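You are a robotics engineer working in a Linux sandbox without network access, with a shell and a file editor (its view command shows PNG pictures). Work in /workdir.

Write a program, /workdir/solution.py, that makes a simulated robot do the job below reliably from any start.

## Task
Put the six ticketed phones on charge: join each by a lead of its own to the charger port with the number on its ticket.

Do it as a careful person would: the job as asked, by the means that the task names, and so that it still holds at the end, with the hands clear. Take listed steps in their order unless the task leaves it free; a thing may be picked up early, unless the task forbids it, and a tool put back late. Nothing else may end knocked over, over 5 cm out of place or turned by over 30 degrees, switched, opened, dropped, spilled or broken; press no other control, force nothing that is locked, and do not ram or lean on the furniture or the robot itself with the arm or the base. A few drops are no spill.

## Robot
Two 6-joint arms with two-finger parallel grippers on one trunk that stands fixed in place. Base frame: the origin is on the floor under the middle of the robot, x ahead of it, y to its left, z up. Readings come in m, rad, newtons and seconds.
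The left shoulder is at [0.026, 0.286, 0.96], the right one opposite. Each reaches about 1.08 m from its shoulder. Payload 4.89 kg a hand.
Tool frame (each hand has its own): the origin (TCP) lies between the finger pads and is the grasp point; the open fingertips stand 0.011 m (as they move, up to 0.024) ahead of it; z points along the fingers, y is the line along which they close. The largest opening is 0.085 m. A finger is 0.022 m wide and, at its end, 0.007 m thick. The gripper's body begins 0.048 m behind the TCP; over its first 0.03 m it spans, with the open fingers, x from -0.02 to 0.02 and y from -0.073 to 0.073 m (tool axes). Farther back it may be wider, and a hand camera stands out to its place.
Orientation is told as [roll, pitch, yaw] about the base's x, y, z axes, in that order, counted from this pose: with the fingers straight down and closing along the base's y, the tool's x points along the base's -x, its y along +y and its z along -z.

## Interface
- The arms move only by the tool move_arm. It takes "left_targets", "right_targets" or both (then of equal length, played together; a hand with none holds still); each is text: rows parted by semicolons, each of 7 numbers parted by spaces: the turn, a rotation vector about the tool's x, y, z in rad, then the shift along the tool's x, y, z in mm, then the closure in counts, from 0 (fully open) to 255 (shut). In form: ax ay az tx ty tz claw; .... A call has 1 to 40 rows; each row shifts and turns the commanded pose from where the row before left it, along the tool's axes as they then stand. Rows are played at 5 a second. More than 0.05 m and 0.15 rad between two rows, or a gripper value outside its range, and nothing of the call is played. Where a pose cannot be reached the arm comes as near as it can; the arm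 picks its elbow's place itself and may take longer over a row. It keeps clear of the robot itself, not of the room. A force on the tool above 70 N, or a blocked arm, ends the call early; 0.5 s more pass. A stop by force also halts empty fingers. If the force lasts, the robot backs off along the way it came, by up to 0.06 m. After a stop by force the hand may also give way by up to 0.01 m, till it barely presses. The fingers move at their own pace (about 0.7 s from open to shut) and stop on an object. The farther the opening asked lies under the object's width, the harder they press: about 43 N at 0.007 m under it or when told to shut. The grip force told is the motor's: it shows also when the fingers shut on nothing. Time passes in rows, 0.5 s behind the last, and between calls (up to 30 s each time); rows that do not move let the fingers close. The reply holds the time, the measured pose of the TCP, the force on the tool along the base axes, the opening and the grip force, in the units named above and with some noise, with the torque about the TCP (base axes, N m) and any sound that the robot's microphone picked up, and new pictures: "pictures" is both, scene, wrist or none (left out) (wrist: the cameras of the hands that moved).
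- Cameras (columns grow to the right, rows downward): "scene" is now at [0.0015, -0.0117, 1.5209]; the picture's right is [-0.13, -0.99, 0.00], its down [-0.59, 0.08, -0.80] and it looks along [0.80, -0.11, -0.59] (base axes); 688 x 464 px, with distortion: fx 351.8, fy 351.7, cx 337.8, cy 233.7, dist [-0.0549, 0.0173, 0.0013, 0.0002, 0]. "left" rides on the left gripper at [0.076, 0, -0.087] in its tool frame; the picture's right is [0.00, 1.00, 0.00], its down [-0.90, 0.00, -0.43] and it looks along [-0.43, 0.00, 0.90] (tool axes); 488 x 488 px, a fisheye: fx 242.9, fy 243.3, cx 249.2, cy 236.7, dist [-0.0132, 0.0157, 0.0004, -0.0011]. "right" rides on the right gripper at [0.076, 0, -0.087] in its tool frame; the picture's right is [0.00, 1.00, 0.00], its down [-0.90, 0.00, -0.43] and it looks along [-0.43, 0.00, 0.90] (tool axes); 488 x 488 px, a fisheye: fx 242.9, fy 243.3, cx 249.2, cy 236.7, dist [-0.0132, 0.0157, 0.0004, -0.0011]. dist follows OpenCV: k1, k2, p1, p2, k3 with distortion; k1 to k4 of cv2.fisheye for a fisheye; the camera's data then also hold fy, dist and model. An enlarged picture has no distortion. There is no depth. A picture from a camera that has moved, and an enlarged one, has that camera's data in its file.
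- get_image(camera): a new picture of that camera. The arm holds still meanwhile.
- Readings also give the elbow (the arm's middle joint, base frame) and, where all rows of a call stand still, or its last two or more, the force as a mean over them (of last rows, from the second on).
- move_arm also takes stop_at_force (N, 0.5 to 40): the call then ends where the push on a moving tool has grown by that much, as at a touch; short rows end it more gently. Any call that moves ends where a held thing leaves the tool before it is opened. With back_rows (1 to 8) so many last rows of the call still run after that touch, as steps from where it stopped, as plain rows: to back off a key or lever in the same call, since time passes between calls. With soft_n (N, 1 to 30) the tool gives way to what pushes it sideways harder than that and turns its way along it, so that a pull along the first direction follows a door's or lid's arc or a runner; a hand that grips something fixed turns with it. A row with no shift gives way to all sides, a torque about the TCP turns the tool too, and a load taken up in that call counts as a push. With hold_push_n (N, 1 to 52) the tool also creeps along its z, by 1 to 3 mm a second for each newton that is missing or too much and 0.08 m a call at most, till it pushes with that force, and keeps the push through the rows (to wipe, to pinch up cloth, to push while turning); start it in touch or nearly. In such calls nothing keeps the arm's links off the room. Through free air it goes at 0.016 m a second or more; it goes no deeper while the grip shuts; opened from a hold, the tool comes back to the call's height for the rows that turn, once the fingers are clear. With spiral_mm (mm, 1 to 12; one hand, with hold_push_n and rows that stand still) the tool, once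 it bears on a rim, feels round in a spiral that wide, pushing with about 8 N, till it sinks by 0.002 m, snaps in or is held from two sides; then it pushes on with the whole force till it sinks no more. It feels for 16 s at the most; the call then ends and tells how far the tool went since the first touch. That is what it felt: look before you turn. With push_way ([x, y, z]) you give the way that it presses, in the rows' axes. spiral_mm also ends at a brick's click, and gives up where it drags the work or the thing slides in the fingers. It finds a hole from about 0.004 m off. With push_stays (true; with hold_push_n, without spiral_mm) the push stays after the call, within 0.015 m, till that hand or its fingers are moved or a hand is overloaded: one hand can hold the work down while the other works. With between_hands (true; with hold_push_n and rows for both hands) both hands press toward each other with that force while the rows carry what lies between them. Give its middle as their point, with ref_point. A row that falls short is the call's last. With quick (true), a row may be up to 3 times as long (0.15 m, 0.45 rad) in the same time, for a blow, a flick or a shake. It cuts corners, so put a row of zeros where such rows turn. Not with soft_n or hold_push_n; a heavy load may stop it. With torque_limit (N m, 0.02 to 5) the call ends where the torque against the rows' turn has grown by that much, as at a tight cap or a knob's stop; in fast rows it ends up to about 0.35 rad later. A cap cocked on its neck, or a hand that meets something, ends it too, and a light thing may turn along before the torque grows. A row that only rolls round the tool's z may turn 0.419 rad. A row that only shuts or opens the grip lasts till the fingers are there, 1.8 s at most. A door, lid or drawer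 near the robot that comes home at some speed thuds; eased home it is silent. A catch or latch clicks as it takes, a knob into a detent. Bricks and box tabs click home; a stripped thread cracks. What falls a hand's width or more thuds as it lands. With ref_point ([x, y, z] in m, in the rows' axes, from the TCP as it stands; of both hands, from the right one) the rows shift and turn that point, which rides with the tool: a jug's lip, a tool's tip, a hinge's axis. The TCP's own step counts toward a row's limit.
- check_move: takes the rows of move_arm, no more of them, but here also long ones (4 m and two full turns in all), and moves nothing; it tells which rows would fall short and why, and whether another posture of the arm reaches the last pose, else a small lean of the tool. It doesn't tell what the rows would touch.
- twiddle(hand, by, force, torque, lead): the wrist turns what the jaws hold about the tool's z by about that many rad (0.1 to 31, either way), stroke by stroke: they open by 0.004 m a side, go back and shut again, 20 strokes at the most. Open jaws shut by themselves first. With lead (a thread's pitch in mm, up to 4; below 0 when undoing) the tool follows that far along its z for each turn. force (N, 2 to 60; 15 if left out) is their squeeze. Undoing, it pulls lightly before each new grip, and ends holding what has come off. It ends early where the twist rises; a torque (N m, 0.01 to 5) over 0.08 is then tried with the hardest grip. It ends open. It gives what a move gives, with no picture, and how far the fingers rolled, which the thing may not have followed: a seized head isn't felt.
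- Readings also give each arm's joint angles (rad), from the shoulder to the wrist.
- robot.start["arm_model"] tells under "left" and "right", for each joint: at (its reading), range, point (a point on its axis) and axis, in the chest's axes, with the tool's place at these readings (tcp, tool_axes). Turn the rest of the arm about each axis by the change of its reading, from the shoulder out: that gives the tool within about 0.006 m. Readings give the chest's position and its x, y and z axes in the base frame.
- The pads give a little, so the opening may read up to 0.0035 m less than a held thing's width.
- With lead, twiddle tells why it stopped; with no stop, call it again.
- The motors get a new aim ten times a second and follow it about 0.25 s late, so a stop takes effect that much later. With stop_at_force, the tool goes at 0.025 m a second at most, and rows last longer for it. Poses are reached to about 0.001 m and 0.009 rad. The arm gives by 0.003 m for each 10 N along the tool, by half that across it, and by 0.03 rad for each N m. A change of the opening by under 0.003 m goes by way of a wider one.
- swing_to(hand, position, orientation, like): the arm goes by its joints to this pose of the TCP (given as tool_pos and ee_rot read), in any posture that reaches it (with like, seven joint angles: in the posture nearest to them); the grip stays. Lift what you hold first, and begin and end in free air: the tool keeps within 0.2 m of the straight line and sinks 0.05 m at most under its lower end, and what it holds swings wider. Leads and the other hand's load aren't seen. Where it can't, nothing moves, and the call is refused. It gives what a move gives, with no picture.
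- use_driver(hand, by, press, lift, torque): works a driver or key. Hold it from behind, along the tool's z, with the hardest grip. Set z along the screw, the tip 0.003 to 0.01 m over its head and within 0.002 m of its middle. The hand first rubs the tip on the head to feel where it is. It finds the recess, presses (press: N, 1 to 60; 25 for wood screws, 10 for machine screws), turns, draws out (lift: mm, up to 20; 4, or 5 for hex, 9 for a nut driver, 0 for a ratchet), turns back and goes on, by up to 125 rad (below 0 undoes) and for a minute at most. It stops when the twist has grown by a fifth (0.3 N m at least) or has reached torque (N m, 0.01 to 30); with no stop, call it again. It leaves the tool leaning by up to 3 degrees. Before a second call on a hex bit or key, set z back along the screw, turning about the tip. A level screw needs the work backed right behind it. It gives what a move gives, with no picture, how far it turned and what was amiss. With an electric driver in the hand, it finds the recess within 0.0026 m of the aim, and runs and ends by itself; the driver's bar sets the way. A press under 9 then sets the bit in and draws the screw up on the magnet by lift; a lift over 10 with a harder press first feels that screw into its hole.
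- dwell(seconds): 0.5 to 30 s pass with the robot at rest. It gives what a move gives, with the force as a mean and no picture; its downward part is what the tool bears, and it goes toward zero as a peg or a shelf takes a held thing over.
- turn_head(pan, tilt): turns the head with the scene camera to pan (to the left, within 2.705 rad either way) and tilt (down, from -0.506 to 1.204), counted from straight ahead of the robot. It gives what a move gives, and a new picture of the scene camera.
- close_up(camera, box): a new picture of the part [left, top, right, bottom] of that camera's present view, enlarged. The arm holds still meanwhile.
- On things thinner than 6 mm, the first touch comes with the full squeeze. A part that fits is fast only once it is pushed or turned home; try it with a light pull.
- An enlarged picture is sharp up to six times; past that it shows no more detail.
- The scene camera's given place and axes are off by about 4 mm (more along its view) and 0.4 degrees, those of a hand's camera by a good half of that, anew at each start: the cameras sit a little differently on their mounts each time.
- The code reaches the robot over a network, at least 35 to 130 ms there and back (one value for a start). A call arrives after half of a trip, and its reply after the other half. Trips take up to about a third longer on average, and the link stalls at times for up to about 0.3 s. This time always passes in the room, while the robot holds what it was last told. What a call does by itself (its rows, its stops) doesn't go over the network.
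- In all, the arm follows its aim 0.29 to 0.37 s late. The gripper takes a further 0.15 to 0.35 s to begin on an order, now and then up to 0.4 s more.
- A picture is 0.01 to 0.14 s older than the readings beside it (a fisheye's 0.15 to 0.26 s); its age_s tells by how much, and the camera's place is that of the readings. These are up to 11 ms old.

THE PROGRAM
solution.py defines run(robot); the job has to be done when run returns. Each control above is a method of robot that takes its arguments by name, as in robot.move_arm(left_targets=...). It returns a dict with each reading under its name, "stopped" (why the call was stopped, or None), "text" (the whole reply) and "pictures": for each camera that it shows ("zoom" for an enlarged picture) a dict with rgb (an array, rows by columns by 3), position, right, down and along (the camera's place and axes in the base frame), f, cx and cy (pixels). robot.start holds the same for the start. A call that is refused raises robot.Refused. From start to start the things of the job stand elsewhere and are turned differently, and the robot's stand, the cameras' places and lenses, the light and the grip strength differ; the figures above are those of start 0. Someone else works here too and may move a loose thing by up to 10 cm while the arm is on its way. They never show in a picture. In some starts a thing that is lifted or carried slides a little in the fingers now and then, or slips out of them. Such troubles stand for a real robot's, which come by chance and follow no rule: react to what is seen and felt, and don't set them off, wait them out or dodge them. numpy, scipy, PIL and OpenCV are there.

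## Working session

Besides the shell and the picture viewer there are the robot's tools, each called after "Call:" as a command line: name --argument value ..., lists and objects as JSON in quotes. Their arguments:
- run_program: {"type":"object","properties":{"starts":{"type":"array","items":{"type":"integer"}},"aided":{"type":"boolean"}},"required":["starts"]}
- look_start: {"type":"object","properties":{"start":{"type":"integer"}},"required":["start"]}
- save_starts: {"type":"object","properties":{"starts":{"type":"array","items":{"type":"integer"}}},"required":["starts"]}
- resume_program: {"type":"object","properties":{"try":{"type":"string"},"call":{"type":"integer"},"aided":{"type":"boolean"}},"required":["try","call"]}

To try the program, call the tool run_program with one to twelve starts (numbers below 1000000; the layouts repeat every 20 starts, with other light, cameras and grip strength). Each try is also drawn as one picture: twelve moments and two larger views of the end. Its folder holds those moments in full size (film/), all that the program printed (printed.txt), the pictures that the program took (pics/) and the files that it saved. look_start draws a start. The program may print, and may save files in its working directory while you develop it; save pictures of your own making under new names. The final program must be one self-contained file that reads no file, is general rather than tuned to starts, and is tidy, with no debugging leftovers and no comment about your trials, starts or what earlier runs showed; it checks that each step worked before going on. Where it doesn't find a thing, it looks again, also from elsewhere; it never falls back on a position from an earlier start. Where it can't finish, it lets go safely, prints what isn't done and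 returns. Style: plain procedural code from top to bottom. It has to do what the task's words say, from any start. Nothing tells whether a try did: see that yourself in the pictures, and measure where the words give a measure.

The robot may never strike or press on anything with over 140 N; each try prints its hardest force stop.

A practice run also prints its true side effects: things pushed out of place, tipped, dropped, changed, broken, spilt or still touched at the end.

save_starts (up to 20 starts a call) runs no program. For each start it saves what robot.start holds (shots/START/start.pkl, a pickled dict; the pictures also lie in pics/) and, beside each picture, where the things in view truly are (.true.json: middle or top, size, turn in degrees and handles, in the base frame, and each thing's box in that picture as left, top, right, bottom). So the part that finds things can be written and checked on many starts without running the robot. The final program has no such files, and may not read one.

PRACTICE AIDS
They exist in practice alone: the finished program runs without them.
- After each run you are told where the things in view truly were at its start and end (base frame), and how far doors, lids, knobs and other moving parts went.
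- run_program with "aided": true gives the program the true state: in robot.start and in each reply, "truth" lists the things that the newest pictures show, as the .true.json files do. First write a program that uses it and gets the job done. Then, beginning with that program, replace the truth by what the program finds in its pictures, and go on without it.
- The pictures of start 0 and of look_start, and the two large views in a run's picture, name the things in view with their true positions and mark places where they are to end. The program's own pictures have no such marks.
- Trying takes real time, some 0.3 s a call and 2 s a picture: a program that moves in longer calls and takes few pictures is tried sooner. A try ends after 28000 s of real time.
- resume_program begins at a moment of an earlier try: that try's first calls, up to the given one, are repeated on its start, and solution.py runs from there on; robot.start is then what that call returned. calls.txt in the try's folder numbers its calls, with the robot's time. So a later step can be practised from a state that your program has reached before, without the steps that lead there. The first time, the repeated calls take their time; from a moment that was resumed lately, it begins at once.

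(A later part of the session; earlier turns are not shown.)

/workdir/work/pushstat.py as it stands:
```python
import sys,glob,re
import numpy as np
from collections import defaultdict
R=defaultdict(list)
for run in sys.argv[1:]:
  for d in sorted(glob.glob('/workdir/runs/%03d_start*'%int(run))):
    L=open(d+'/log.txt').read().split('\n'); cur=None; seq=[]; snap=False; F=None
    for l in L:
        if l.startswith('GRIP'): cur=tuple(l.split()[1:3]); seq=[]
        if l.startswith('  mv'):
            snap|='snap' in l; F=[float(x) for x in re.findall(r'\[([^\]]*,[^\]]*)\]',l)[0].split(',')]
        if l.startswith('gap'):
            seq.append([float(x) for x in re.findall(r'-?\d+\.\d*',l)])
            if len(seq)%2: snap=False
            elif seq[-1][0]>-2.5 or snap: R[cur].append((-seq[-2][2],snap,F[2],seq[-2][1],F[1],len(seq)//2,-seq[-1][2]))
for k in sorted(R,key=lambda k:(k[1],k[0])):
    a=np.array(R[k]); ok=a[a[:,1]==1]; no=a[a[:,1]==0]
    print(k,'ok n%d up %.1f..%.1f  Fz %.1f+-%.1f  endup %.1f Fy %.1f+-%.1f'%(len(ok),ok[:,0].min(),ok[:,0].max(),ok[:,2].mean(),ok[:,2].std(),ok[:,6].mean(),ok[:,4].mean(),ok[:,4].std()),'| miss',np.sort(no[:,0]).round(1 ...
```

View /workdir/work/m.png

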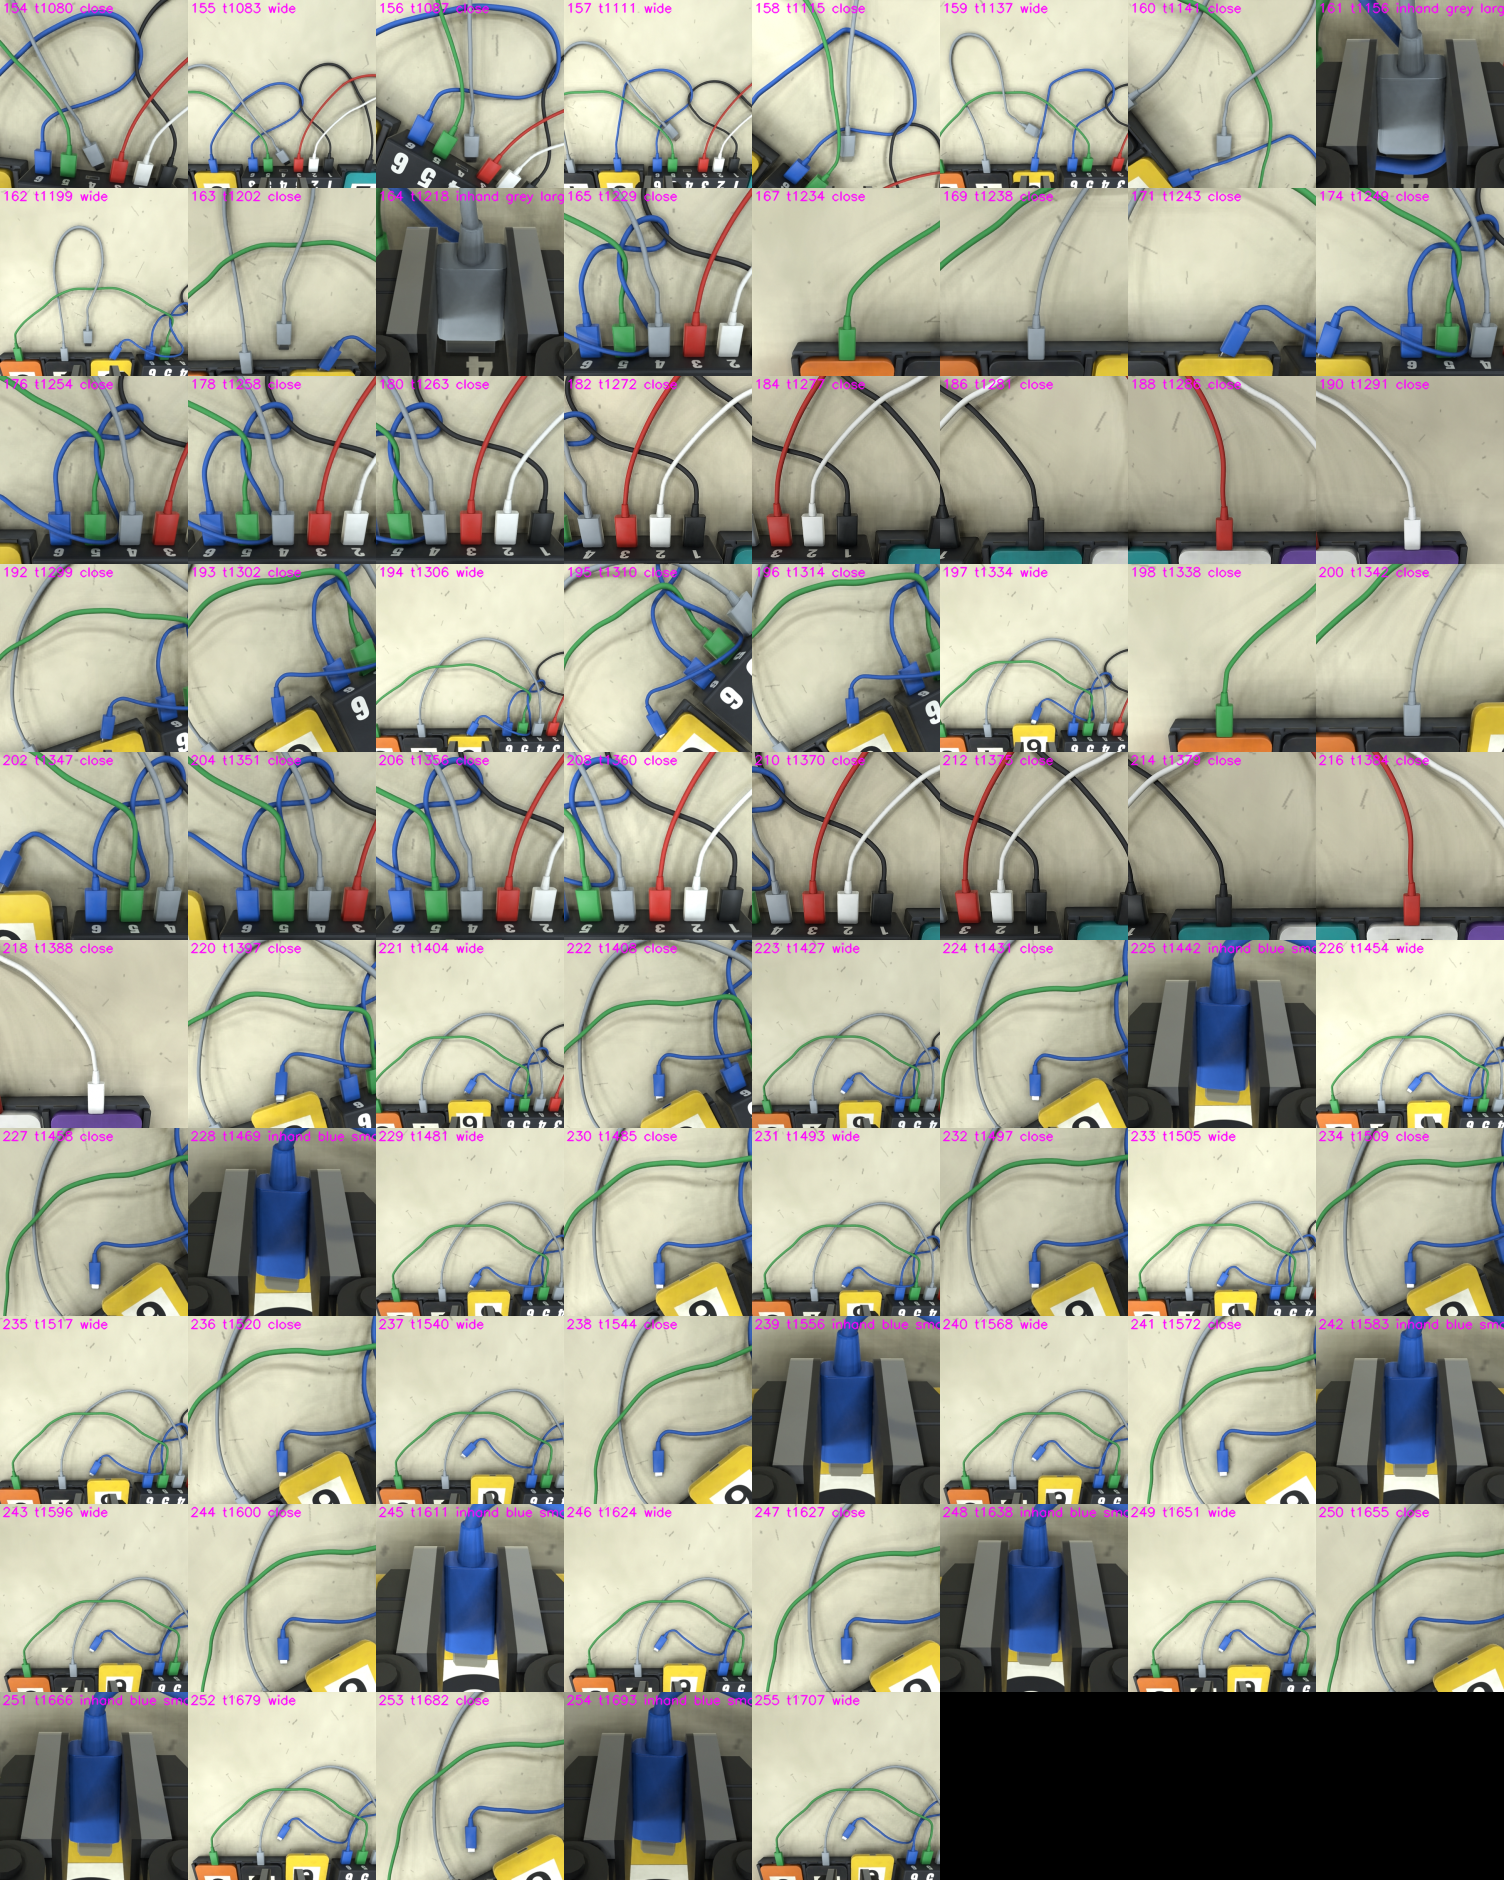

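```bash
cd /workdir/work && python3 - <<'EOF'
import glob,re,numpy as np
from collections import defaultdict
R=defaultdict(list)
for d in sorted(glob.glob('/workdir/runs/012_start*')):
    prev=None
    for l in open(d+'/log.txt'):
        m=re.search(r'\] (\S+) c(\S+) g(\S+)',l)
        if m and l.startswith('  mv'):
            o,c,g=map(float,m.groups())
            if c>1 and prev is not None and prev<1: R[int(c//4*4)].append((o-c,g))
            prev=c
for k in sorted(R):
    a=np.array(R[k]); print(k,len(a),np.percentile(a[:,0],[0,5,50,95,100]).round(1),np.percentile(a[:,1],[0,50,95,99,100]).round(1))
EOF
grep -h "^socket" ../runs/012*/log.txt | awk '{k=(NR-1)%6; v[k]=v[k]" "$NF} END{for(k=0;k<6;k++)print k,v[k]}'; python3 pushstat.py 12 | cut -c1-150
```

```text
4 15 [0.5 0.6 0.9 1.1 1.2] [0.  0.  0.1 0.2 0.2]
8 16 [-0.9 -0.8  0.2  1.   1. ] [0.  0.1 0.3 0.5 0.5]
12 15 [-0.7 -0.5 -0.1  0.1  0.1] [0.  0.1 0.2 0.2 0.2]
16 113 [-0.5 -0.3  0.1  0.5  0.7] [0.  0.  0.2 0.4 0.6]
20 139 [-0.6 -0.4 -0.1  0.4  0.9] [0.  0.1 0.2 0.3 0.5]
0  0.38 0.52 0.51 0.47 0.59 0.45 0.38 0.66
1  0.44 0.55 0.58 0.51 0.55 0.55 0.50 0.57
2  0.35 0.54 0.53 0.46 0.58 0.45 0.41 0.62
3  0.58 0.39 0.39 0.53 0.39 0.45 0.39 0.47
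4  0.49 0.24 0.23 0.41 0.26 0.29 0.26 0.37
5  0.57 0.31 0.34 0.49 0.35 0.42 0.33 0.41
('black', 'large') ok n8 up 0.3..1.4  Fz 3.8+-0.7  endup 0.3 Fy 1.8+-1.3 | miss []
('blue', 'large') ok n10 up 0.2..1.0  Fz 4.1+-0.8  endup 0.2 Fy -1.6+-1.5 | miss []
('green', 'large') ok n10 up 0.1..3.0  Fz 3.4+-1.2  endup 0.5 Fy -1.5+-1.7 | miss [0.7 0.8]
('grey', 'large') ok n12 up 0.1..2.3  Fz 3.6+-0.8  endup 0.5 Fy -1.2+-1.8 | miss [-2.7  0.2  0.4  0.4  0.6  0.7  0.8  0.9  1. ]
('red', 'large') ok n13 up 0.1..1.1  Fz 3.7+-0.7  endup 0.5 Fy 1.7+-2.0 | miss [-2.7  1.1  1.3  1.4]
('white', 'large') ok n9 up 0.6..1.5  Fz 4.1+-0.9  endup 0.4 Fy 2.8+-2.1 | miss []
('black', 'small') ok n8 up -0.6..0.6  Fz 3.3+-1.1  endup -0.9 Fy 0.6+-1.1 | miss []
('blue', 'small') ok n8 up -0.5..0.3  Fz 3.0+-1.0  endup -0.6 Fy -1.2+-1.6 | miss []
('green', 'small') ok n9 up -0.4..0.7  Fz 3.1+-0.8  endup -0.6 Fy -1.1+-1.8 | miss []
('grey', 'small') ok n9 up -0.4..0.4  Fz 3.1+-1.0  endup -0.7 Fy -0.5+-1.6 | miss []
('red', 'small') ok n8 up -0.3..0.5  Fz 2.5+-0.6  endup -0.8 Fy 2.0+-1.1 | miss []
('white', 'small') ok n8 up -0.4..0.5  Fz 3.4+-0.8  endup -0.9 Fy 1.4+-1.2 | miss []
```

```bash
cd /workdir && ls work work/src && wc -l work/src/* && cat work/src/a_head.py work/src/b_geom.py work/src/c_move.py
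```

```text
work:
all0.png
all1.png
arm.py
bad.pkl
base.py
build.sh
ed.py
geo.py
lib.py
m.png
m1.png
mont.py
odd.py
pushes.py
pushstat.py
show.py
src_007
src_010
src_011
src_012
t1.py
t10.py
t11.py
t12.py
t2.py
t3.py
t4.py
t5.py
t6.py
t7.py
t8.py
t9.py
tops.py
truth.py
z0.pngls: cannot access 'work/src': No such file or directory
```

```bash
cd /workdir && cat work/src/h_insert.py work/src/z_run.py
```

```text
cat: work/src/h_insert.py: No such file or directory
cat: work/src/z_run.py: No such file or directory
```

```bash
cd /workdir && ls . src && cat work/build.sh work/ed.py && wc -l src/* && cat src/a_head.py src/b_geom.py src/c_move.py
```

```text
.:
pics
runs
shots
solution.py
src
start0
work

src:
a_head.py
b_geom.py
c_move.py
d_station.py
e_plugs.py
f_search.py
g_grip.py
h_insert.py
z_arm.py
z_run.py
z_survey.py
#!/bin/bash
# usage: build.sh [last part] ; FINAL=1 strips #DBG lines
cd /workdir
cat src/[a-y]_*.py ${1:-src/z_run.py} > solution.py
if [ -n "$FINAL" ]; then python3 - <<'PY'
import re
s=open('/workdir/solution.py').read()
s=re.sub(r'(?s)#DBG\{.*?#DBG\}\n','',s)
s=''.join(l for l in s.splitlines(True) if not l.rstrip().endswith('#DBG'))
s=re.sub(r'\n{4,}','\n\n\n',s)
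open('/workdir/solution.py','w').write(s)
PY
fi
python3 -m pyflakes solution.py 2>/dev/null || python3 -c "import ast;ast.parse(open('/workdir/solution.py').read())"
def sub(f,a,b,n=1):
    f='/workdir/src/'+f+'.py'
    s=open(f).read(); assert s.count(a)>=1,(f,a); assert n==0 or s.count(a)==1,(f,a,s.count(a))
    open(f,'w').write(s.replace(a,b))
   83 src/a_head.py
  105 src/b_geom.py
  137 src/c_move.py
  217 src/d_station.py
  281 src/e_plugs.py
  116 src/f_search.py
  185 src/g_grip.py
  195 src/h_insert.py
   28 src/z_arm.py
  108 src/z_run.py
   30 src/z_survey.py
 1485 total
"""Put six ticketed phones on charge, each by its own lead to the port with its ticket's number.

Lengths are in metres and angles in radians. The charger and the two phone racks stand in one
row, the "station". Its frame has the origin on the table under the middle of the charger's
front, x pointing into the ports, y to the left and z up.
"""
import cv2
import numpy as np
from scipy.optimize import least_squares, linear_sum_assignment
from scipy.spatial.transform import Rotation

# ---------------------------------------------------------------- the shapes of things
TABLE_GUESS = 0.74
TABLE_HALF_WIDTH = 0.38
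STATION_HALF_WIDTH = 0.34
PORT_Y = 0.026 * np.array([2.5, 1.5, 0.5, -0.5, -1.5, -2.5])
PHONE_Y = np.array([0.2937, 0.2135, 0.1333, -0.1333, -0.2135, -0.2937])
TICKET_DIGIT = dict(x=0.047, z=0.0295, width=0.0265, height=0.038)
PORT_DIGIT = dict(x=0.0185, z=0.045, width=0.013, height=0.021)
BODY_LENGTH = 0.024
BOOT_WIDTH = 0.006
CABLE_WIDTH = 0.0036
ROW_X = -0.038
PLUGS = {
    "large": dict(width=0.016, height=0.008, metal=(0.009, 0.012, 0.0045),
                  socket_z=0.022, aim_over=0.0008, flush=0.0, socket_inside=(0.0131, 0.0055)),
    "small": dict(width=0.0122, height=0.0065, metal=(0.0065, 0.0083, 0.0026),
                  socket_z=0.025, aim_over=0.0, flush=-0.001, socket_inside=(0.0094, 0.0036)),
}
# Tints are logarithms of red over green and of blue over green, counted from the table's.
LEAD_TINTS = {"red": (0.85, 0.06), "blue": (-0.45, 0.64), "green": (-0.68, -0.38)}
LEADS = ("white", "grey", "black", *LEAD_TINTS)
DIGIT_SHAPES = """
...###.... ..#####... ...####... .....###.. .########. ...#####..
.#####.... .########. .########. .....###.. .########. ..#######.
######.... ####..###. .###..###. ....####.. .##....... .###..###.
##..###... ###....### ###....### ...##.##.. .##....... ###.......
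....###... .......### .......##. ...##.##.. .##....... ###.......
....###... ......###. ......###. ..##..##.. .#######.. ###.####..
....###... .....####. ....####.. ..##..##.. #########. #########.
....###... ....####.. ....#####. .##...##.. ###...#### ###....###
....###... ...###.... .......### ##....##.. .......### ###....###
....###... ..###..... .......### ########## .......### ###....###
....###... .###...... ###....### ########## .......### ###....###
....###... ####...... ####..#### ......##.. ###...#### .###..####
########## ########## .########. ......##.. .########. ..#######.
########## ########## ...#####.. ......##.. ..#####... ...#####..
"""
DIGITS = [np.array([[c == "#" for c in line.split()[k]] for line in DIGIT_SHAPES.split("\n")[1:-1]],
                   np.float32) for k in range(6)]

# ---------------------------------------------------------------- the robot
HANDS = ("left", "right")
FINGERS_DOWN = np.diag([-1.0, 1.0, -1.0])
FINGERTIP = 0.024
FINGER_WIDTH = 0.022
FINGER_THICKNESS = 0.007
FULL_OPENING = 0.085
FINGER_PLAY = 0.0035
GRIP_DEPTH = 0.0054  # any deeper, and the thick part of a finger meets the plug in the next port
SHUT = 255
TRAVEL_HEIGHT = 0.08
CARRY_HEIGHT = 0.062
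PUSH_FORCE = 20
ARM_GIVE = 0.0003
# Sideways and upward offsets with which a plug is offered to its socket, for a first and a second grip.
AIMS = (((0, 0), (0, 0.0018), (0, -0.0018), (0, 0.0036)), ((0, 0), (0.0015, 0), (-0.0015, 0), (0, -0.0036)))
MOST_MOVES = 18
# Views of the table: the camera's distance and lean, the field's size and how far it is set back.
VIEWS = {"wide": (0.26, 0.3, 0.24, 0), "plug": (0.18, 0.18, 0.155, 0.031), "seat": (0.18, 0.18, 0.125, 0.016)}
PARK = {"left": np.array([0.42, 0.47, 1.02]), "right": np.array([0.42, -0.47, 1.02])}
#DBG{
COUNT, PICS, EVENTS, LINES = [0], {}, [], []
FAULTS, RNG, PROBE = 0.06, [None], True
def note(*a):
    LINES.append(" ".join(np.array2string(x, precision=2, suppress_small=True, max_line_width=300) if isinstance(x, np.ndarray) else "%.2f" % x if isinstance(x, float) else str(x) for x in a))
def event(*a):
    EVENTS.append(a)
def dump(job):
    import pickle
    open("log.txt", "w").write("\n".join(LINES) + "\n")
    pickle.dump(dict(pics=PICS, events=EVENTS, job={k: v for k, v in job.items() if k not in ("robot", "arms", "picture")}), open("log.pkl", "wb"))
#DBG}


# ================================================================ geometry
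def about_z(angle):
    return Rotation.from_rotvec([0, 0, angle]).as_matrix()


def heading(yaw):
    """Level unit vectors for one yaw or several."""
    return np.stack([np.cos(yaw), np.sin(yaw), np.zeros_like(yaw, float)], -1)


def at_height(point, z):
    return np.array([point[0], point[1], z])


def tool_axes(yaw, pitch=0.0):
    return Rotation.from_euler("xyz", [0, pitch, yaw]).as_matrix() @ FINGERS_DOWN


def wrap(angle):
    return (angle + np.pi) % (2 * np.pi) - np.pi


def in_base(station, x, y, z):
    return station["origin"] + about_z(station["yaw"]) @ np.array([x, y, z])


def in_station(station, points):
    return (points - station["origin"]) @ about_z(station["yaw"])


def camera_axes(pic):
    return np.column_stack([pic["right"], pic["down"], pic["along"]])


def project(pic, points):
    """Pixel (column, row) of points given in the base frame."""
    x, y, z = np.moveaxis((np.asarray(points) - pic["position"]) @ camera_axes(pic), -1, 0)
    if pic.get("model") == "fisheye":
        r = np.hypot(x, y) + 1e-12
        angle = np.arctan2(r, z)
        bent = angle * np.polyval([*pic["dist"][::-1], 1], angle ** 2)
        a, b = x / r * bent, y / r * bent
    else:
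        a, b = x / np.maximum(z, 1e-6), y / np.maximum(z, 1e-6)
        if pic.get("model"):
            r2 = np.minimum(a * a + b * b, 3.0)
            scale = 1 + pic["dist"][0] * r2 + pic["dist"][1] * r2 ** 2
            a, b = a * scale, b * scale
    return np.stack([pic["f"] * a + pic["cx"], pic.get("fy", pic["f"]) * b + pic["cy"]], -1)


def seen_at(pic, point, z):
    """Where the line of sight through a point has the height z."""
    sight = point - pic["position"]
    return pic["position"] + sight * (z - pic["position"][2]) / sight[2]


def in_view(pic, points):
    uv = project(pic, points)
    return bool(np.all((uv > 0) & (uv < np.array(pic["rgb"].shape[1::-1]) - 1)))


def sample(pic, points):
    """Colours of a grid of points, and which of them lie inside the picture."""
    uv = project(pic, points).astype(np.float32)
    rows, cols = pic["rgb"].shape[:2]
    seen = (uv[..., 0] > 0) & (uv[..., 0] < cols - 1) & (uv[..., 1] > 0) & (uv[..., 1] < rows - 1)
    rgb = cv2.remap(pic["rgb"].astype(np.float32), uv[..., 0], uv[..., 1], cv2.INTER_LINEAR,
                    borderMode=cv2.BORDER_REPLICATE)
    return rgb, seen


def grid(centre, across, down, width, height, step):
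    """Points on a plane round a centre, laid out like the pixels of a picture."""
    cols = np.arange(-round(width / 2 / step), round(width / 2 / step) + 1) * step
    rows = np.arange(-round(height / 2 / step), round(height / 2 / step) + 1) * step
    return centre + cols[None, :, None] * across + rows[:, None, None] * down


def flat_grid(centre, yaw, width, length, step):
    """A level grid as seen from above, with the direction yaw pointing up."""
    axes = about_z(yaw)
    return grid(centre, -axes[:, 1], -axes[:, 0], width, length, step)


def peak(score):
    """Row, column (to a fraction of a pixel) and value of the highest point."""
    r, c = np.unravel_index(np.argmax(score), score.shape)
    place = []
    for line, i in ((score[:, c], r), (score[r], c)):
        bend = line[i - 1] - 2 * line[i] + line[i + 1] if 0 < i < len(line) - 1 else 0
        place.append(i + 0.5 * (line[i - 1] - line[i + 1]) / bend if bend < 0 else float(i))
    return place[0], place[1], float(score[r, c])


def grid_point(points, row, col):
    return points[0, 0] + row * (points[1, 0] - points[0, 0]) + col * (points[0, 1] - points[0, 0])


def window(image, row, col, half_rows, half_cols):
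    """A part of an image round a pixel, with the part's first row and column."""
    r0, c0 = max(int(round(row)) - half_rows, 0), max(int(round(col)) - half_cols, 0)
    return image[r0:int(round(row)) + half_rows + 1, c0:int(round(col)) + half_cols + 1], r0, c0


# ================================================================ moving and taking pictures
def measured_pose(reply, hand):
    turn = Rotation.from_euler("xyz", reply[hand + "_ee_rot"]).as_matrix()
    return np.array(reply[hand + "_tool_pos"], float), turn @ FINGERS_DOWN


def new_arm(start, hand):
    """What the program keeps about an arm: its commanded pose, last readings and camera."""
    pos, axes = measured_pose(start, hand)
    pic = start["pictures"][hand]
    lens = {k: v for k, v in pic.items() if k != "rgb"}
    return dict(hand=hand, pos=pos, axes=axes, way=np.zeros(3), claw=0, reply=start, readings=3, pops=0,
                lens=lens, mount_error=np.zeros(6), mount_pos=axes.T @ (pic["position"] - pos), mount_axes=axes.T @ camera_axes(pic),
                column=np.array(start["arm_model"][hand]["point"][0][:2]))


def claw_for(opening):
    return int(np.clip(round(255 * (1 - opening / FULL_OPENING)), 0, 255))


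def leg_rows(arm, pos, axes=None, step=0.045, count=None):
    """Rows of a straight leg from the commanded pose, which is advanced to the leg's end."""
    axes = arm["axes"] if axes is None else axes
    turn = Rotation.from_matrix(arm["axes"].T @ axes).as_rotvec()
    shift = pos - arm["pos"]
    count = count or int(max(1, np.ceil(np.linalg.norm(shift) / step), np.ceil(np.linalg.norm(turn) / 0.14)))
    rows = []
    for _ in range(count):
        numbers = [*(turn / count), *(1000 * arm["axes"].T @ shift / count)]
        rows.append(" ".join("%.5f" % n for n in numbers) + " %d" % arm["claw"])
        arm["axes"] = arm["axes"] @ Rotation.from_rotvec(turn / count).as_matrix()
    arm["pos"], arm["axes"], arm["way"] = np.array(pos, float), axes, shift / (np.linalg.norm(shift) + 1e-9)
    return rows


def still_rows(arm, count=1):
    return ["0 0 0 0 0 0 %d" % arm["claw"]] * count


def note_reply(arm, reply, pushing=False):
    """Keep the readings. The record of the commanded pose is a running mean of what they show;
    after a push or a stop, it is set along the way that the tool went."""
    arm["reply"] = reply
    arm["pops"] += "pop" in reply["text"]
    pos, axes = measured_pose(reply, arm["hand"])
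    shift, turn = pos - arm["pos"], Rotation.from_matrix(arm["axes"].T @ axes).as_rotvec()
    note("  mv", arm["hand"][0], reply["time"], 1000 * shift, 1000 * turn, reply[arm["hand"] + "_force"], 1000 * reply[arm["hand"] + "_opening"], "c%.1f g%.1f" % (85 - arm["claw"] / 3, reply[arm["hand"] + "_grip_force"]), (reply["stopped"] or "")[:90], [l for l in reply["text"].split("\n") if "heard" in l] or "")  #DBG
    way = -arm["axes"][:, 0] if pushing else arm["way"]
    if (pushing or reply["stopped"]) and np.linalg.norm(np.cross(way, shift)) < 0.005 and np.linalg.norm(turn) < 0.04:
        force = np.array(reply[arm["hand"] + "_force"]) * (pushing and not reply["stopped"])
        arm["pos"] = arm["pos"] + way * (way @ (shift - ARM_GIVE * force))
        arm["readings"] = 3
        return
    if reply["stopped"] or np.linalg.norm(shift) > 0.008 or np.linalg.norm(turn) > 0.04:
        arm["readings"] = 0
    share = 1 / min(arm["readings"] + 1, 8)
    arm["readings"] += 1
    arm["pos"] = arm["pos"] + share * shift
    arm["axes"] = arm["axes"] @ Rotation.from_rotvec(share * turn).as_matrix()


def play(robot, arm, rows, **options):
    for first in range(0, len(rows), 40):
        reply = robot.move_arm(**{arm["hand"] + "_targets": ";".join(rows[first:first + 40])}, **options)
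        if reply["stopped"]:
            break
    note_reply(arm, reply, "hold_push_n" in options)
    return reply


def trim(robot, arm, place, tolerance, point=np.zeros(3)):
    """Take out the arm's play: nudge a point of the tool to a place, within a tolerance for each axis."""
    for _ in range(4):
        pos, axes = measured_pose(arm["reply"], arm["hand"])
        miss = place - pos - axes @ point
        if arm["reply"]["stopped"] or np.all(np.abs(miss) < tolerance) or np.linalg.norm(miss) > 0.008:
            return
        play(robot, arm, leg_rows(arm, arm["pos"] + 0.8 * miss), stop_at_force=4)


def play_both(robot, arms, rows):
    count = max(len(rows[hand]) for hand in HANDS)
    rows = {hand: rows[hand] + still_rows(arms[hand], count - len(rows[hand])) for hand in HANDS}
    for first in range(0, count, 40):
        reply = robot.move_arm(**{hand + "_targets": ";".join(rows[hand][first:first + 40]) for hand in HANDS})
        if reply["stopped"]:
            break
    for hand in HANDS:
        note_reply(arms[hand], reply)


def with_pose(pic, position, axes):
    return dict(pic, position=position, right=axes[:, 0], down=axes[:, 1], along=axes[:, 2])


def corrected(pic, mount_error):
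    axes = camera_axes(pic)
    return with_pose(dict(pic, uncorrected=pic), pic["position"] + axes @ mount_error[:3],
                     axes @ Rotation.from_rotvec(mount_error[3:]).as_matrix())


def enlarge(robot, camera, view, size, points):
    """An enlarged picture of a camera that takes in the given points."""
    uv = project(view, points).reshape(-1, 2)
    low, high = np.clip(uv.min(0), 0, np.array(size) - 20), np.clip(uv.max(0), 0, size)
    high = np.maximum(high, low + 20)
    COUNT[0] += 1  #DBG
    return robot.close_up(camera=camera, box=[int(n) for n in (*low, *high)])["pictures"]["zoom"]


def hand_picture(robot, arm, points):
    pos, axes = measured_pose(arm["reply"], arm["hand"])
    view = with_pose(arm["lens"], pos + axes @ arm["mount_pos"], axes @ arm["mount_axes"])
    size = robot.start["pictures"][arm["hand"]]["rgb"].shape[1::-1]
    pic = corrected(enlarge(robot, arm["hand"], view, size, points), arm["mount_error"])
    pic["index"] = COUNT[0] - 1  #DBG
    PICS[pic["index"]] = dict({k: v for k, v in pic.items() if k not in ("rgb", "uncorrected")}, tool_pos=pos, tool_axes=axes)  #DBG
    return dict(pic, tool_pos=pos, tool_axes=axes)


def scene_picture(robot, view, points):
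    return enlarge(robot, "scene", view, view["rgb"].shape[1::-1], points)


def outline(centre, yaw, width, length):
    """Corners and side middles of a level rectangle."""
    steps = [(i * length / 2, j * width / 2, 0) for i in (-1, 0, 1) for j in (-1, 0, 1)]
    return centre + np.array(steps) @ about_z(yaw).T


def viewing_place(arm, target, axes, distance, lean):
    """The TCP's place from which the camera sees a target this far off and this far over its axis."""
    camera = axes @ arm["mount_axes"]
    sight = np.cos(lean) * camera[:, 2] - np.sin(lean) * camera[:, 1]
    return target - distance * sight - axes @ arm["mount_pos"]
```

```bash
cd /workdir && cat src/h_insert.py src/z_run.py
```

```text
# ================================================================ plugging in
def pops_heard(job):
    return sum(arm["pops"] for arm in job["arms"].values())


#DBG{
def gap_to_home(job, arm, end, hold):
    pos, axes = measured_pose(arm["reply"], arm["hand"])
    note("gap", 1000 * (about_z(job["station"]["yaw"]).T @ (end["socket"] - pos - axes @ hold["middle"]) - [BODY_LENGTH / 2, 0, 0]))
#DBG}


def push(job, arm):
    """Push forward with a limited force until the tool goes no farther; true if something snapped in."""
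    snapped = False
    for rows in (9, 4, 4, 4):
        before = measured_pose(arm["reply"], arm["hand"])[0]
        reply = play(job["robot"], arm, still_rows(arm, rows), hold_push_n=PUSH_FORCE, push_way=[-1, 0, 0])
        snapped |= "snap" in reply["text"]
        moved = np.linalg.norm(measured_pose(reply, arm["hand"])[0] - before)
        if reply["stopped"] or not holds(arm) or moved < 0.0008:
            break
    return snapped


def ease_off(job, arm, kind, retreat=0.0):
    """Take the push off a seated plug and leave it, clear of its body, which would lift a phone with it."""
    force, ahead = np.array(arm["reply"][arm["hand"] + "_force"]), heading(job["station"]["yaw"])
    play(job["robot"], arm, leg_rows(arm, arm["pos"] + 0.7 * ARM_GIVE * (force @ ahead) * ahead))
    opening = PLUGS[kind]["width"] + 0.004
    if retreat:
        arm["claw"] = claw_for(opening)
        play(job["robot"], arm, still_rows(arm))
        play(job["robot"], arm, leg_rows(arm, arm["pos"] - retreat * ahead))
    let_go(job, arm, opening)


def insert(job, arm, end, hold):
    """Carry the held plug to its socket and push it home; true once it has snapped in."""
    robot, shape, yaw = job["robot"], PLUGS[end["kind"]], job["station"]["yaw"]
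    axes, ahead = tool_axes(yaw), heading(yaw)
    tip = hold["middle"] - [BODY_LENGTH / 2 + shape["metal"][0], 0, 0]
    if not carry(job, arm, end["socket"] - 0.008 * ahead - axes @ tip, axes):
        return False
#DBG{
    pos, ax = measured_pose(arm["reply"], arm["hand"])
    event("inhand", hand_picture(robot, arm, outline(pos + ax @ hold["middle"], yaw, 0.04, 0.05))["index"], end["colour"], end["kind"], hold)
#DBG}
    end["offers"] += 1
    for side, up in AIMS[(end["offers"] - 1) % 2]:
        aim = end["socket"] + about_z(yaw) @ [-0.0065, side, up + shape["aim_over"]]
        play(robot, arm, leg_rows(arm, aim - axes @ tip, axes, step=0.006), stop_at_force=4)
        trim(robot, arm, aim, [0.002, 0.0006, 0.0007], tip)
        pos, turned = measured_pose(arm["reply"], arm["hand"])
        if not holds(arm) or np.linalg.norm(aim - pos - turned @ tip) > 0.004:
            return False
        gap_to_home(job, arm, end, hold)  #DBG
        snapped = push(job, arm)
        gap_to_home(job, arm, end, hold)  #DBG
        if snapped and holds(arm):
            return True
        back = arm["pos"] + ahead * (ahead @ (aim - axes @ tip - arm["pos"]))
        play(robot, arm, leg_rows(arm, back, step=0.005))
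    return False


def press_home(job, arm, plug):
    """Take a plug that is in its socket by the boot and push it."""
    boot = plug["centre"] - (BODY_LENGTH + FINGER_WIDTH + 0.005) / 2 * heading(plug["yaw"]) - [0, 0, 0.006]
    if pinch(job, arm, boot, job["station"]["yaw"], BOOT_WIDTH, 0.004):
        push(job, arm)
        ease_off(job, arm, plug["kind"], 0.005)


def socket_is_empty(job, arm, end):
    pic = front_picture(job["robot"], arm, end["socket"], job["station"]["yaw"], 0.1)
    event("front", pic["index"], end["colour"], end["kind"])  #DBG
    note("EMPTY", pic["index"], end["colour"], end["kind"], find_socket(pic, end["socket"], job["station"]["yaw"], end["kind"], 0.002)[1])  #DBG
    return find_socket(pic, end["socket"], job["station"]["yaw"], end["kind"], 0.002)[1] > 0.3


def check_seat(job, end):
    """Look at a plug in its socket, and press it home if it stands out more than at the first look.
    It counts as loose again if nothing like it is there, or if the empty socket shows."""
    arm, yaw = change_hand(job, end["hand"]), job["station"]["yaw"]
    end["pops"] = pops_heard(job)
    for presses in range(3):
        plug, out = seat_of(job, table_picture(job, arm, end["socket"] - 0.024 * heading(yaw), yaw, "seat"), end)
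        if end["first_look"] is None:
            end["first_look"] = np.clip(out, -0.002, 0.001)
        end["out"] = out - end["first_look"]
        note("SEAT", COUNT[0] - 1, end["colour"], end["kind"], plug["score"], 1000 * out, 1000 * end["out"], float(np.degrees(wrap(plug["yaw"] - yaw))))  #DBG
        end["seen"] = dict(end["seen"], centre=plug["centre"], yaw=plug["yaw"])
        if PROBE: socket_is_empty(job, arm, end)  #DBG
        doubtful = plug["score"] < 0.6 or end["out"] > 0.004
        if plug["score"] < 0.3 or doubtful and socket_is_empty(job, arm, end):
            end["seated"] = False
            end["seen"]["centre"] = at_height(end["socket"] - 0.03 * heading(yaw), job["station"]["origin"][2])
            return
        if presses == 2 or end["out"] < 0.001 * (1 + presses):
            return
        press_home(job, arm, plug)


def check_seats(job):
    seated = [end for end in job["ends"] if end["seated"]]
    for end in sorted(seated, key=lambda end: (end["hand"] != job["hand"], end["socket"][1])):
        check_seat(job, end)


# ================================================================ keeping the loose plugs in order
def crowding(job, end, spot):
    """How much the other plugs are in the way of a plug laid at a spot."""
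    others = [other["seen"]["centre"] for other in job["ends"] if other is not end and other["seen"]]
    gaps = np.abs((np.reshape(others, (-1, 3)) - spot) @ about_z(job["station"]["yaw"]))
    return float(np.sum(ramp(gaps[:, 1], 0.034, 0.02) * ramp(gaps[:, 0], 0.055, 0.04)))


def row_spot(job, end):
    """A plug's place in the row, or the nearest one that has room."""
    left = heading(job["station"]["yaw"] + np.pi / 2)
    spots = [end["row"] + shift * left for shift in np.arange(-14, 15) * 0.004]
    return min(spots, key=lambda spot: crowding(job, end, spot) + 8 * np.linalg.norm(spot - end["row"]))


def in_row(job, end):
    """Whether a plug lies at its place in the row; less is asked of one whose cable keeps pulling it off."""
    plug = end["seen"]
    return (plug is not None and np.linalg.norm((plug["centre"] - end["row"])[:2]) < 0.014 + 0.012 * end["laid"]
            and abs(wrap(plug["yaw"] - job["station"]["yaw"])) < 0.6 + 0.2 * end["laid"])


def ready(job, end):
    return in_row(job, end) and end["seen"]["grip"]["true"] and not end["seen"]["grip"]["covered"]


def trouble(job, end, waiting):
    """How awkward it is to put this plug into the row now: by its grip, the room there, and the waiting
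    plugs on which its cable would come to lie. Plugs that lie far back and near the hand go first."""
    plug = end["seen"]
    if plug is None:
        return 200 + 30 * end["moves"]
    start = end["row"][:2]
    line = (plug["centre"] - 0.08 * heading(plug["yaw"]))[:2] - start
    harm = 0
    for other in waiting:
        if other is not end and other["seen"]:
            offset = other["seen"]["centre"][:2] - start
            nearest = np.clip(offset @ line / (line @ line), 0, 1) * line
            harm += ramp(np.linalg.norm(offset - nearest), 0.035, 0.015)
    way = np.linalg.norm((job["arms"][job["hand"]]["pos"] - plug["centre"])[:2])
    return (min(plug["grip"]["cost"], 90) + 80 * crowding(job, end, end["row"]) + 25 * harm + 30 * end["moves"]
            + 60 * in_station(job["station"], plug["centre"])[0] + 40 * way)


def review(job, places):
    """Look at the table round some places after a change there."""
    station = job["station"]
    x, y, _ = in_station(station, np.mean(places, 0))
    place = in_base(station, min(x, -0.09), y, 0)
    note_plugs(job, table_picture(job, job["arms"][job["hand"]], place, station["yaw"], "wide"), LEADS)


def handle(job, end, due):
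    """Take one step with a loose plug: into its socket if it is due and well held, else into the row."""
    expected = end["seen"]["grip"]["cost"] if end["seen"] else np.inf
    arm = locate(job, end, end["socket"] if due else end["row"])
    if arm is None:
        end["moves"] += 2
        draw_out(job, end)
        return
    origin = end["seen"]["centre"]
    end["moves"] += 0.25
    if not due and ready(job, end):
        return
    if end["seen"]["grip"]["cost"] > expected + 15 and not end["reviewed"]:
        end["reviewed"] = True
        review(job, [origin])
        return
    end.update(moves=end["moves"] + 0.75, reviewed=False)
    if in_row(job, end) and not ready(job, end):
        end["row"] = roomy_spot(job, job["picture"], end)
        note("NEWSPOT", end["colour"], end["kind"], 1000 * in_station(job["station"], end["row"]))  #DBG
    hold = take_up(job, arm, end)
    if hold and due and hold["true"] and insert(job, arm, end, hold):
        ease_off(job, arm, end["kind"])
        end.update(seated=True, hand=arm["hand"], first_look=None)
        check_seat(job, end)
        return
    if hold:
        lay_down(job, arm, end, hold, row_spot(job, end))
        end["laid"] += 1
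    review(job, [origin, end["seen"]["centre"], end["seen"]["centre"]])


# ================================================================ the job
def set_up(job):
    """Find the station, measure it with both hand cameras and find the phones' sockets."""
    robot, arms = job["robot"], job["arms"]
    play_both(robot, arms, {hand: leg_rows(arms[hand], PARK[hand], tool_axes(0)) for hand in HANDS})
    station = job["station"] = find_station(robot)
    if station is None:
        return False
    sightings, station["sockets"] = [], []
    for hand, phone_y in zip(HANDS, (PHONE_Y[:3], PHONE_Y[3:])):
        change_hand(job, hand)
        if not any(calibrate(robot, arms, station, hand, sightings) for _ in range(2)):
            return False
        station["sockets"] += find_phone_sockets(robot, arms[hand], station, phone_y)
    return True


def assign_leads(job):
    """Give the leads to the phones in the order in which they lie, and sort the plugs so that the inner
    leads come first: then no plug has to be fetched from under a lead that is already in."""
    station = job["station"]
    across = {colour: np.mean([in_station(station, end["seen"]["centre"])[1] for end in job["ends"]
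                               if end["colour"] == colour and end["seen"]] or [0]) for colour in LEADS}
    colours = sorted(LEADS, key=lambda colour: -across[colour])
    for end in job["ends"]:
        phone = colours.index(end["colour"])
        y, end["ticket"] = PHONE_Y[phone], station["tickets"][phone]
        end["turn"] = (abs(y), -y, end["kind"] == "large")
        if end["kind"] == "small":
            end["socket"] = station["sockets"][phone]
        else:
            port = station["port_numbers"].index(end["ticket"])
            end["socket"] = in_base(station, 0, PORT_Y[port], PLUGS["large"]["socket_z"])
            y -= np.copysign(0.04, y)
        end["row"] = in_base(station, ROW_X, y, 0)
    job["ends"].sort(key=lambda end: end["turn"])


def charge_phones(job):
    """Lay the plugs in a row in front of the phones, where no cable can come to lie on them, and seat them
    in turn. The seats are checked again whenever a plug is heard to come out, and at the end."""
    survey(job)
    assign_leads(job)
    checked = False
    while True:
        loose = [end for end in job["ends"] if not end["seated"] and end["moves"] < MOST_MOVES]
        waiting = [end for end in loose if end["moves"] < 6 and not ready(job, end)]
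#DBG{
        if FAULTS and not loose and not job.get("pulled"):
            job["pulled"] = True
            end = job["ends"][int(RNG[0].integers(12))]
            if end["seated"]:
                arm, yaw = change_hand(job, end["hand"]), job["station"]["yaw"]
                pic = table_picture(job, arm, end["socket"] - 0.024 * heading(yaw), yaw, "seat")
                note("SLIP pull", end["colour"], end["kind"])
                if pinch(job, arm, end["socket"] - 0.0375 * heading(yaw) - [0, 0, 0.006], yaw, BOOT_WIDTH, 0.004):
                    play(job["robot"], arm, leg_rows(arm, arm["pos"] - 0.02 * heading(yaw), step=0.003))
                    let_go(job, arm, 0.013)
#DBG}
        if not checked and (not loose or any(end["seated"] and end["pops"] < pops_heard(job) for end in job["ends"])):
            check_seats(job)
            checked = True
        elif not loose:
            return
        elif any(end is not loose[0] for end in waiting):
            note("PICK", [(e["colour"], e["kind"][0], round(trouble(job, e, waiting))) for e in waiting])  #DBG
            handle(job, min(waiting, key=lambda end: trouble(job, end, waiting)), False)
            checked = False
        else:
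            handle(job, loose[0], True)
            checked = False


def withdraw(job):
    """Put down whatever is still held and park the arm."""
    if job["hand"]:
        arm = job["arms"][job["hand"]]
        note_reply(arm, job["robot"].dwell(seconds=0.5))
        if holds(arm):
            put_down(job, arm, job["station"]["origin"][2] + FINGERTIP + 0.001)
    change_hand(job, None)


def run(robot):
    ends = [dict(colour=colour, kind=kind, seen=None, seated=False, tried=[], drawn=[], moves=0, laid=0, offers=0,
                 uncovering=False, reviewed=False) for colour in LEADS for kind in PLUGS]
    arms = {hand: new_arm(robot.start, hand) for hand in HANDS}
    job = dict(robot=robot, arms=arms, hand=None, station=None, picture=None, ends=ends)
    RNG[0] = np.random.default_rng(int(robot.start["pictures"]["scene"]["rgb"].sum()))  #DBG
    try:
        if set_up(job):
            charge_phones(job)
        else:
            print("The charger and the phones could not be found and measured.")
    except robot.Refused as refusal:
        print("A call was refused:", refusal)
#DBG{
    except Exception:
        import traceback
        traceback.print_exc()
    dump(job)
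#DBG}
    withdraw(job)
    for end in ends:
        if not end["seated"] or end["out"] > 0.002:
            print("Not done: the %s plug of the %s lead is not home in its socket." % (end["kind"], end["colour"]))
```

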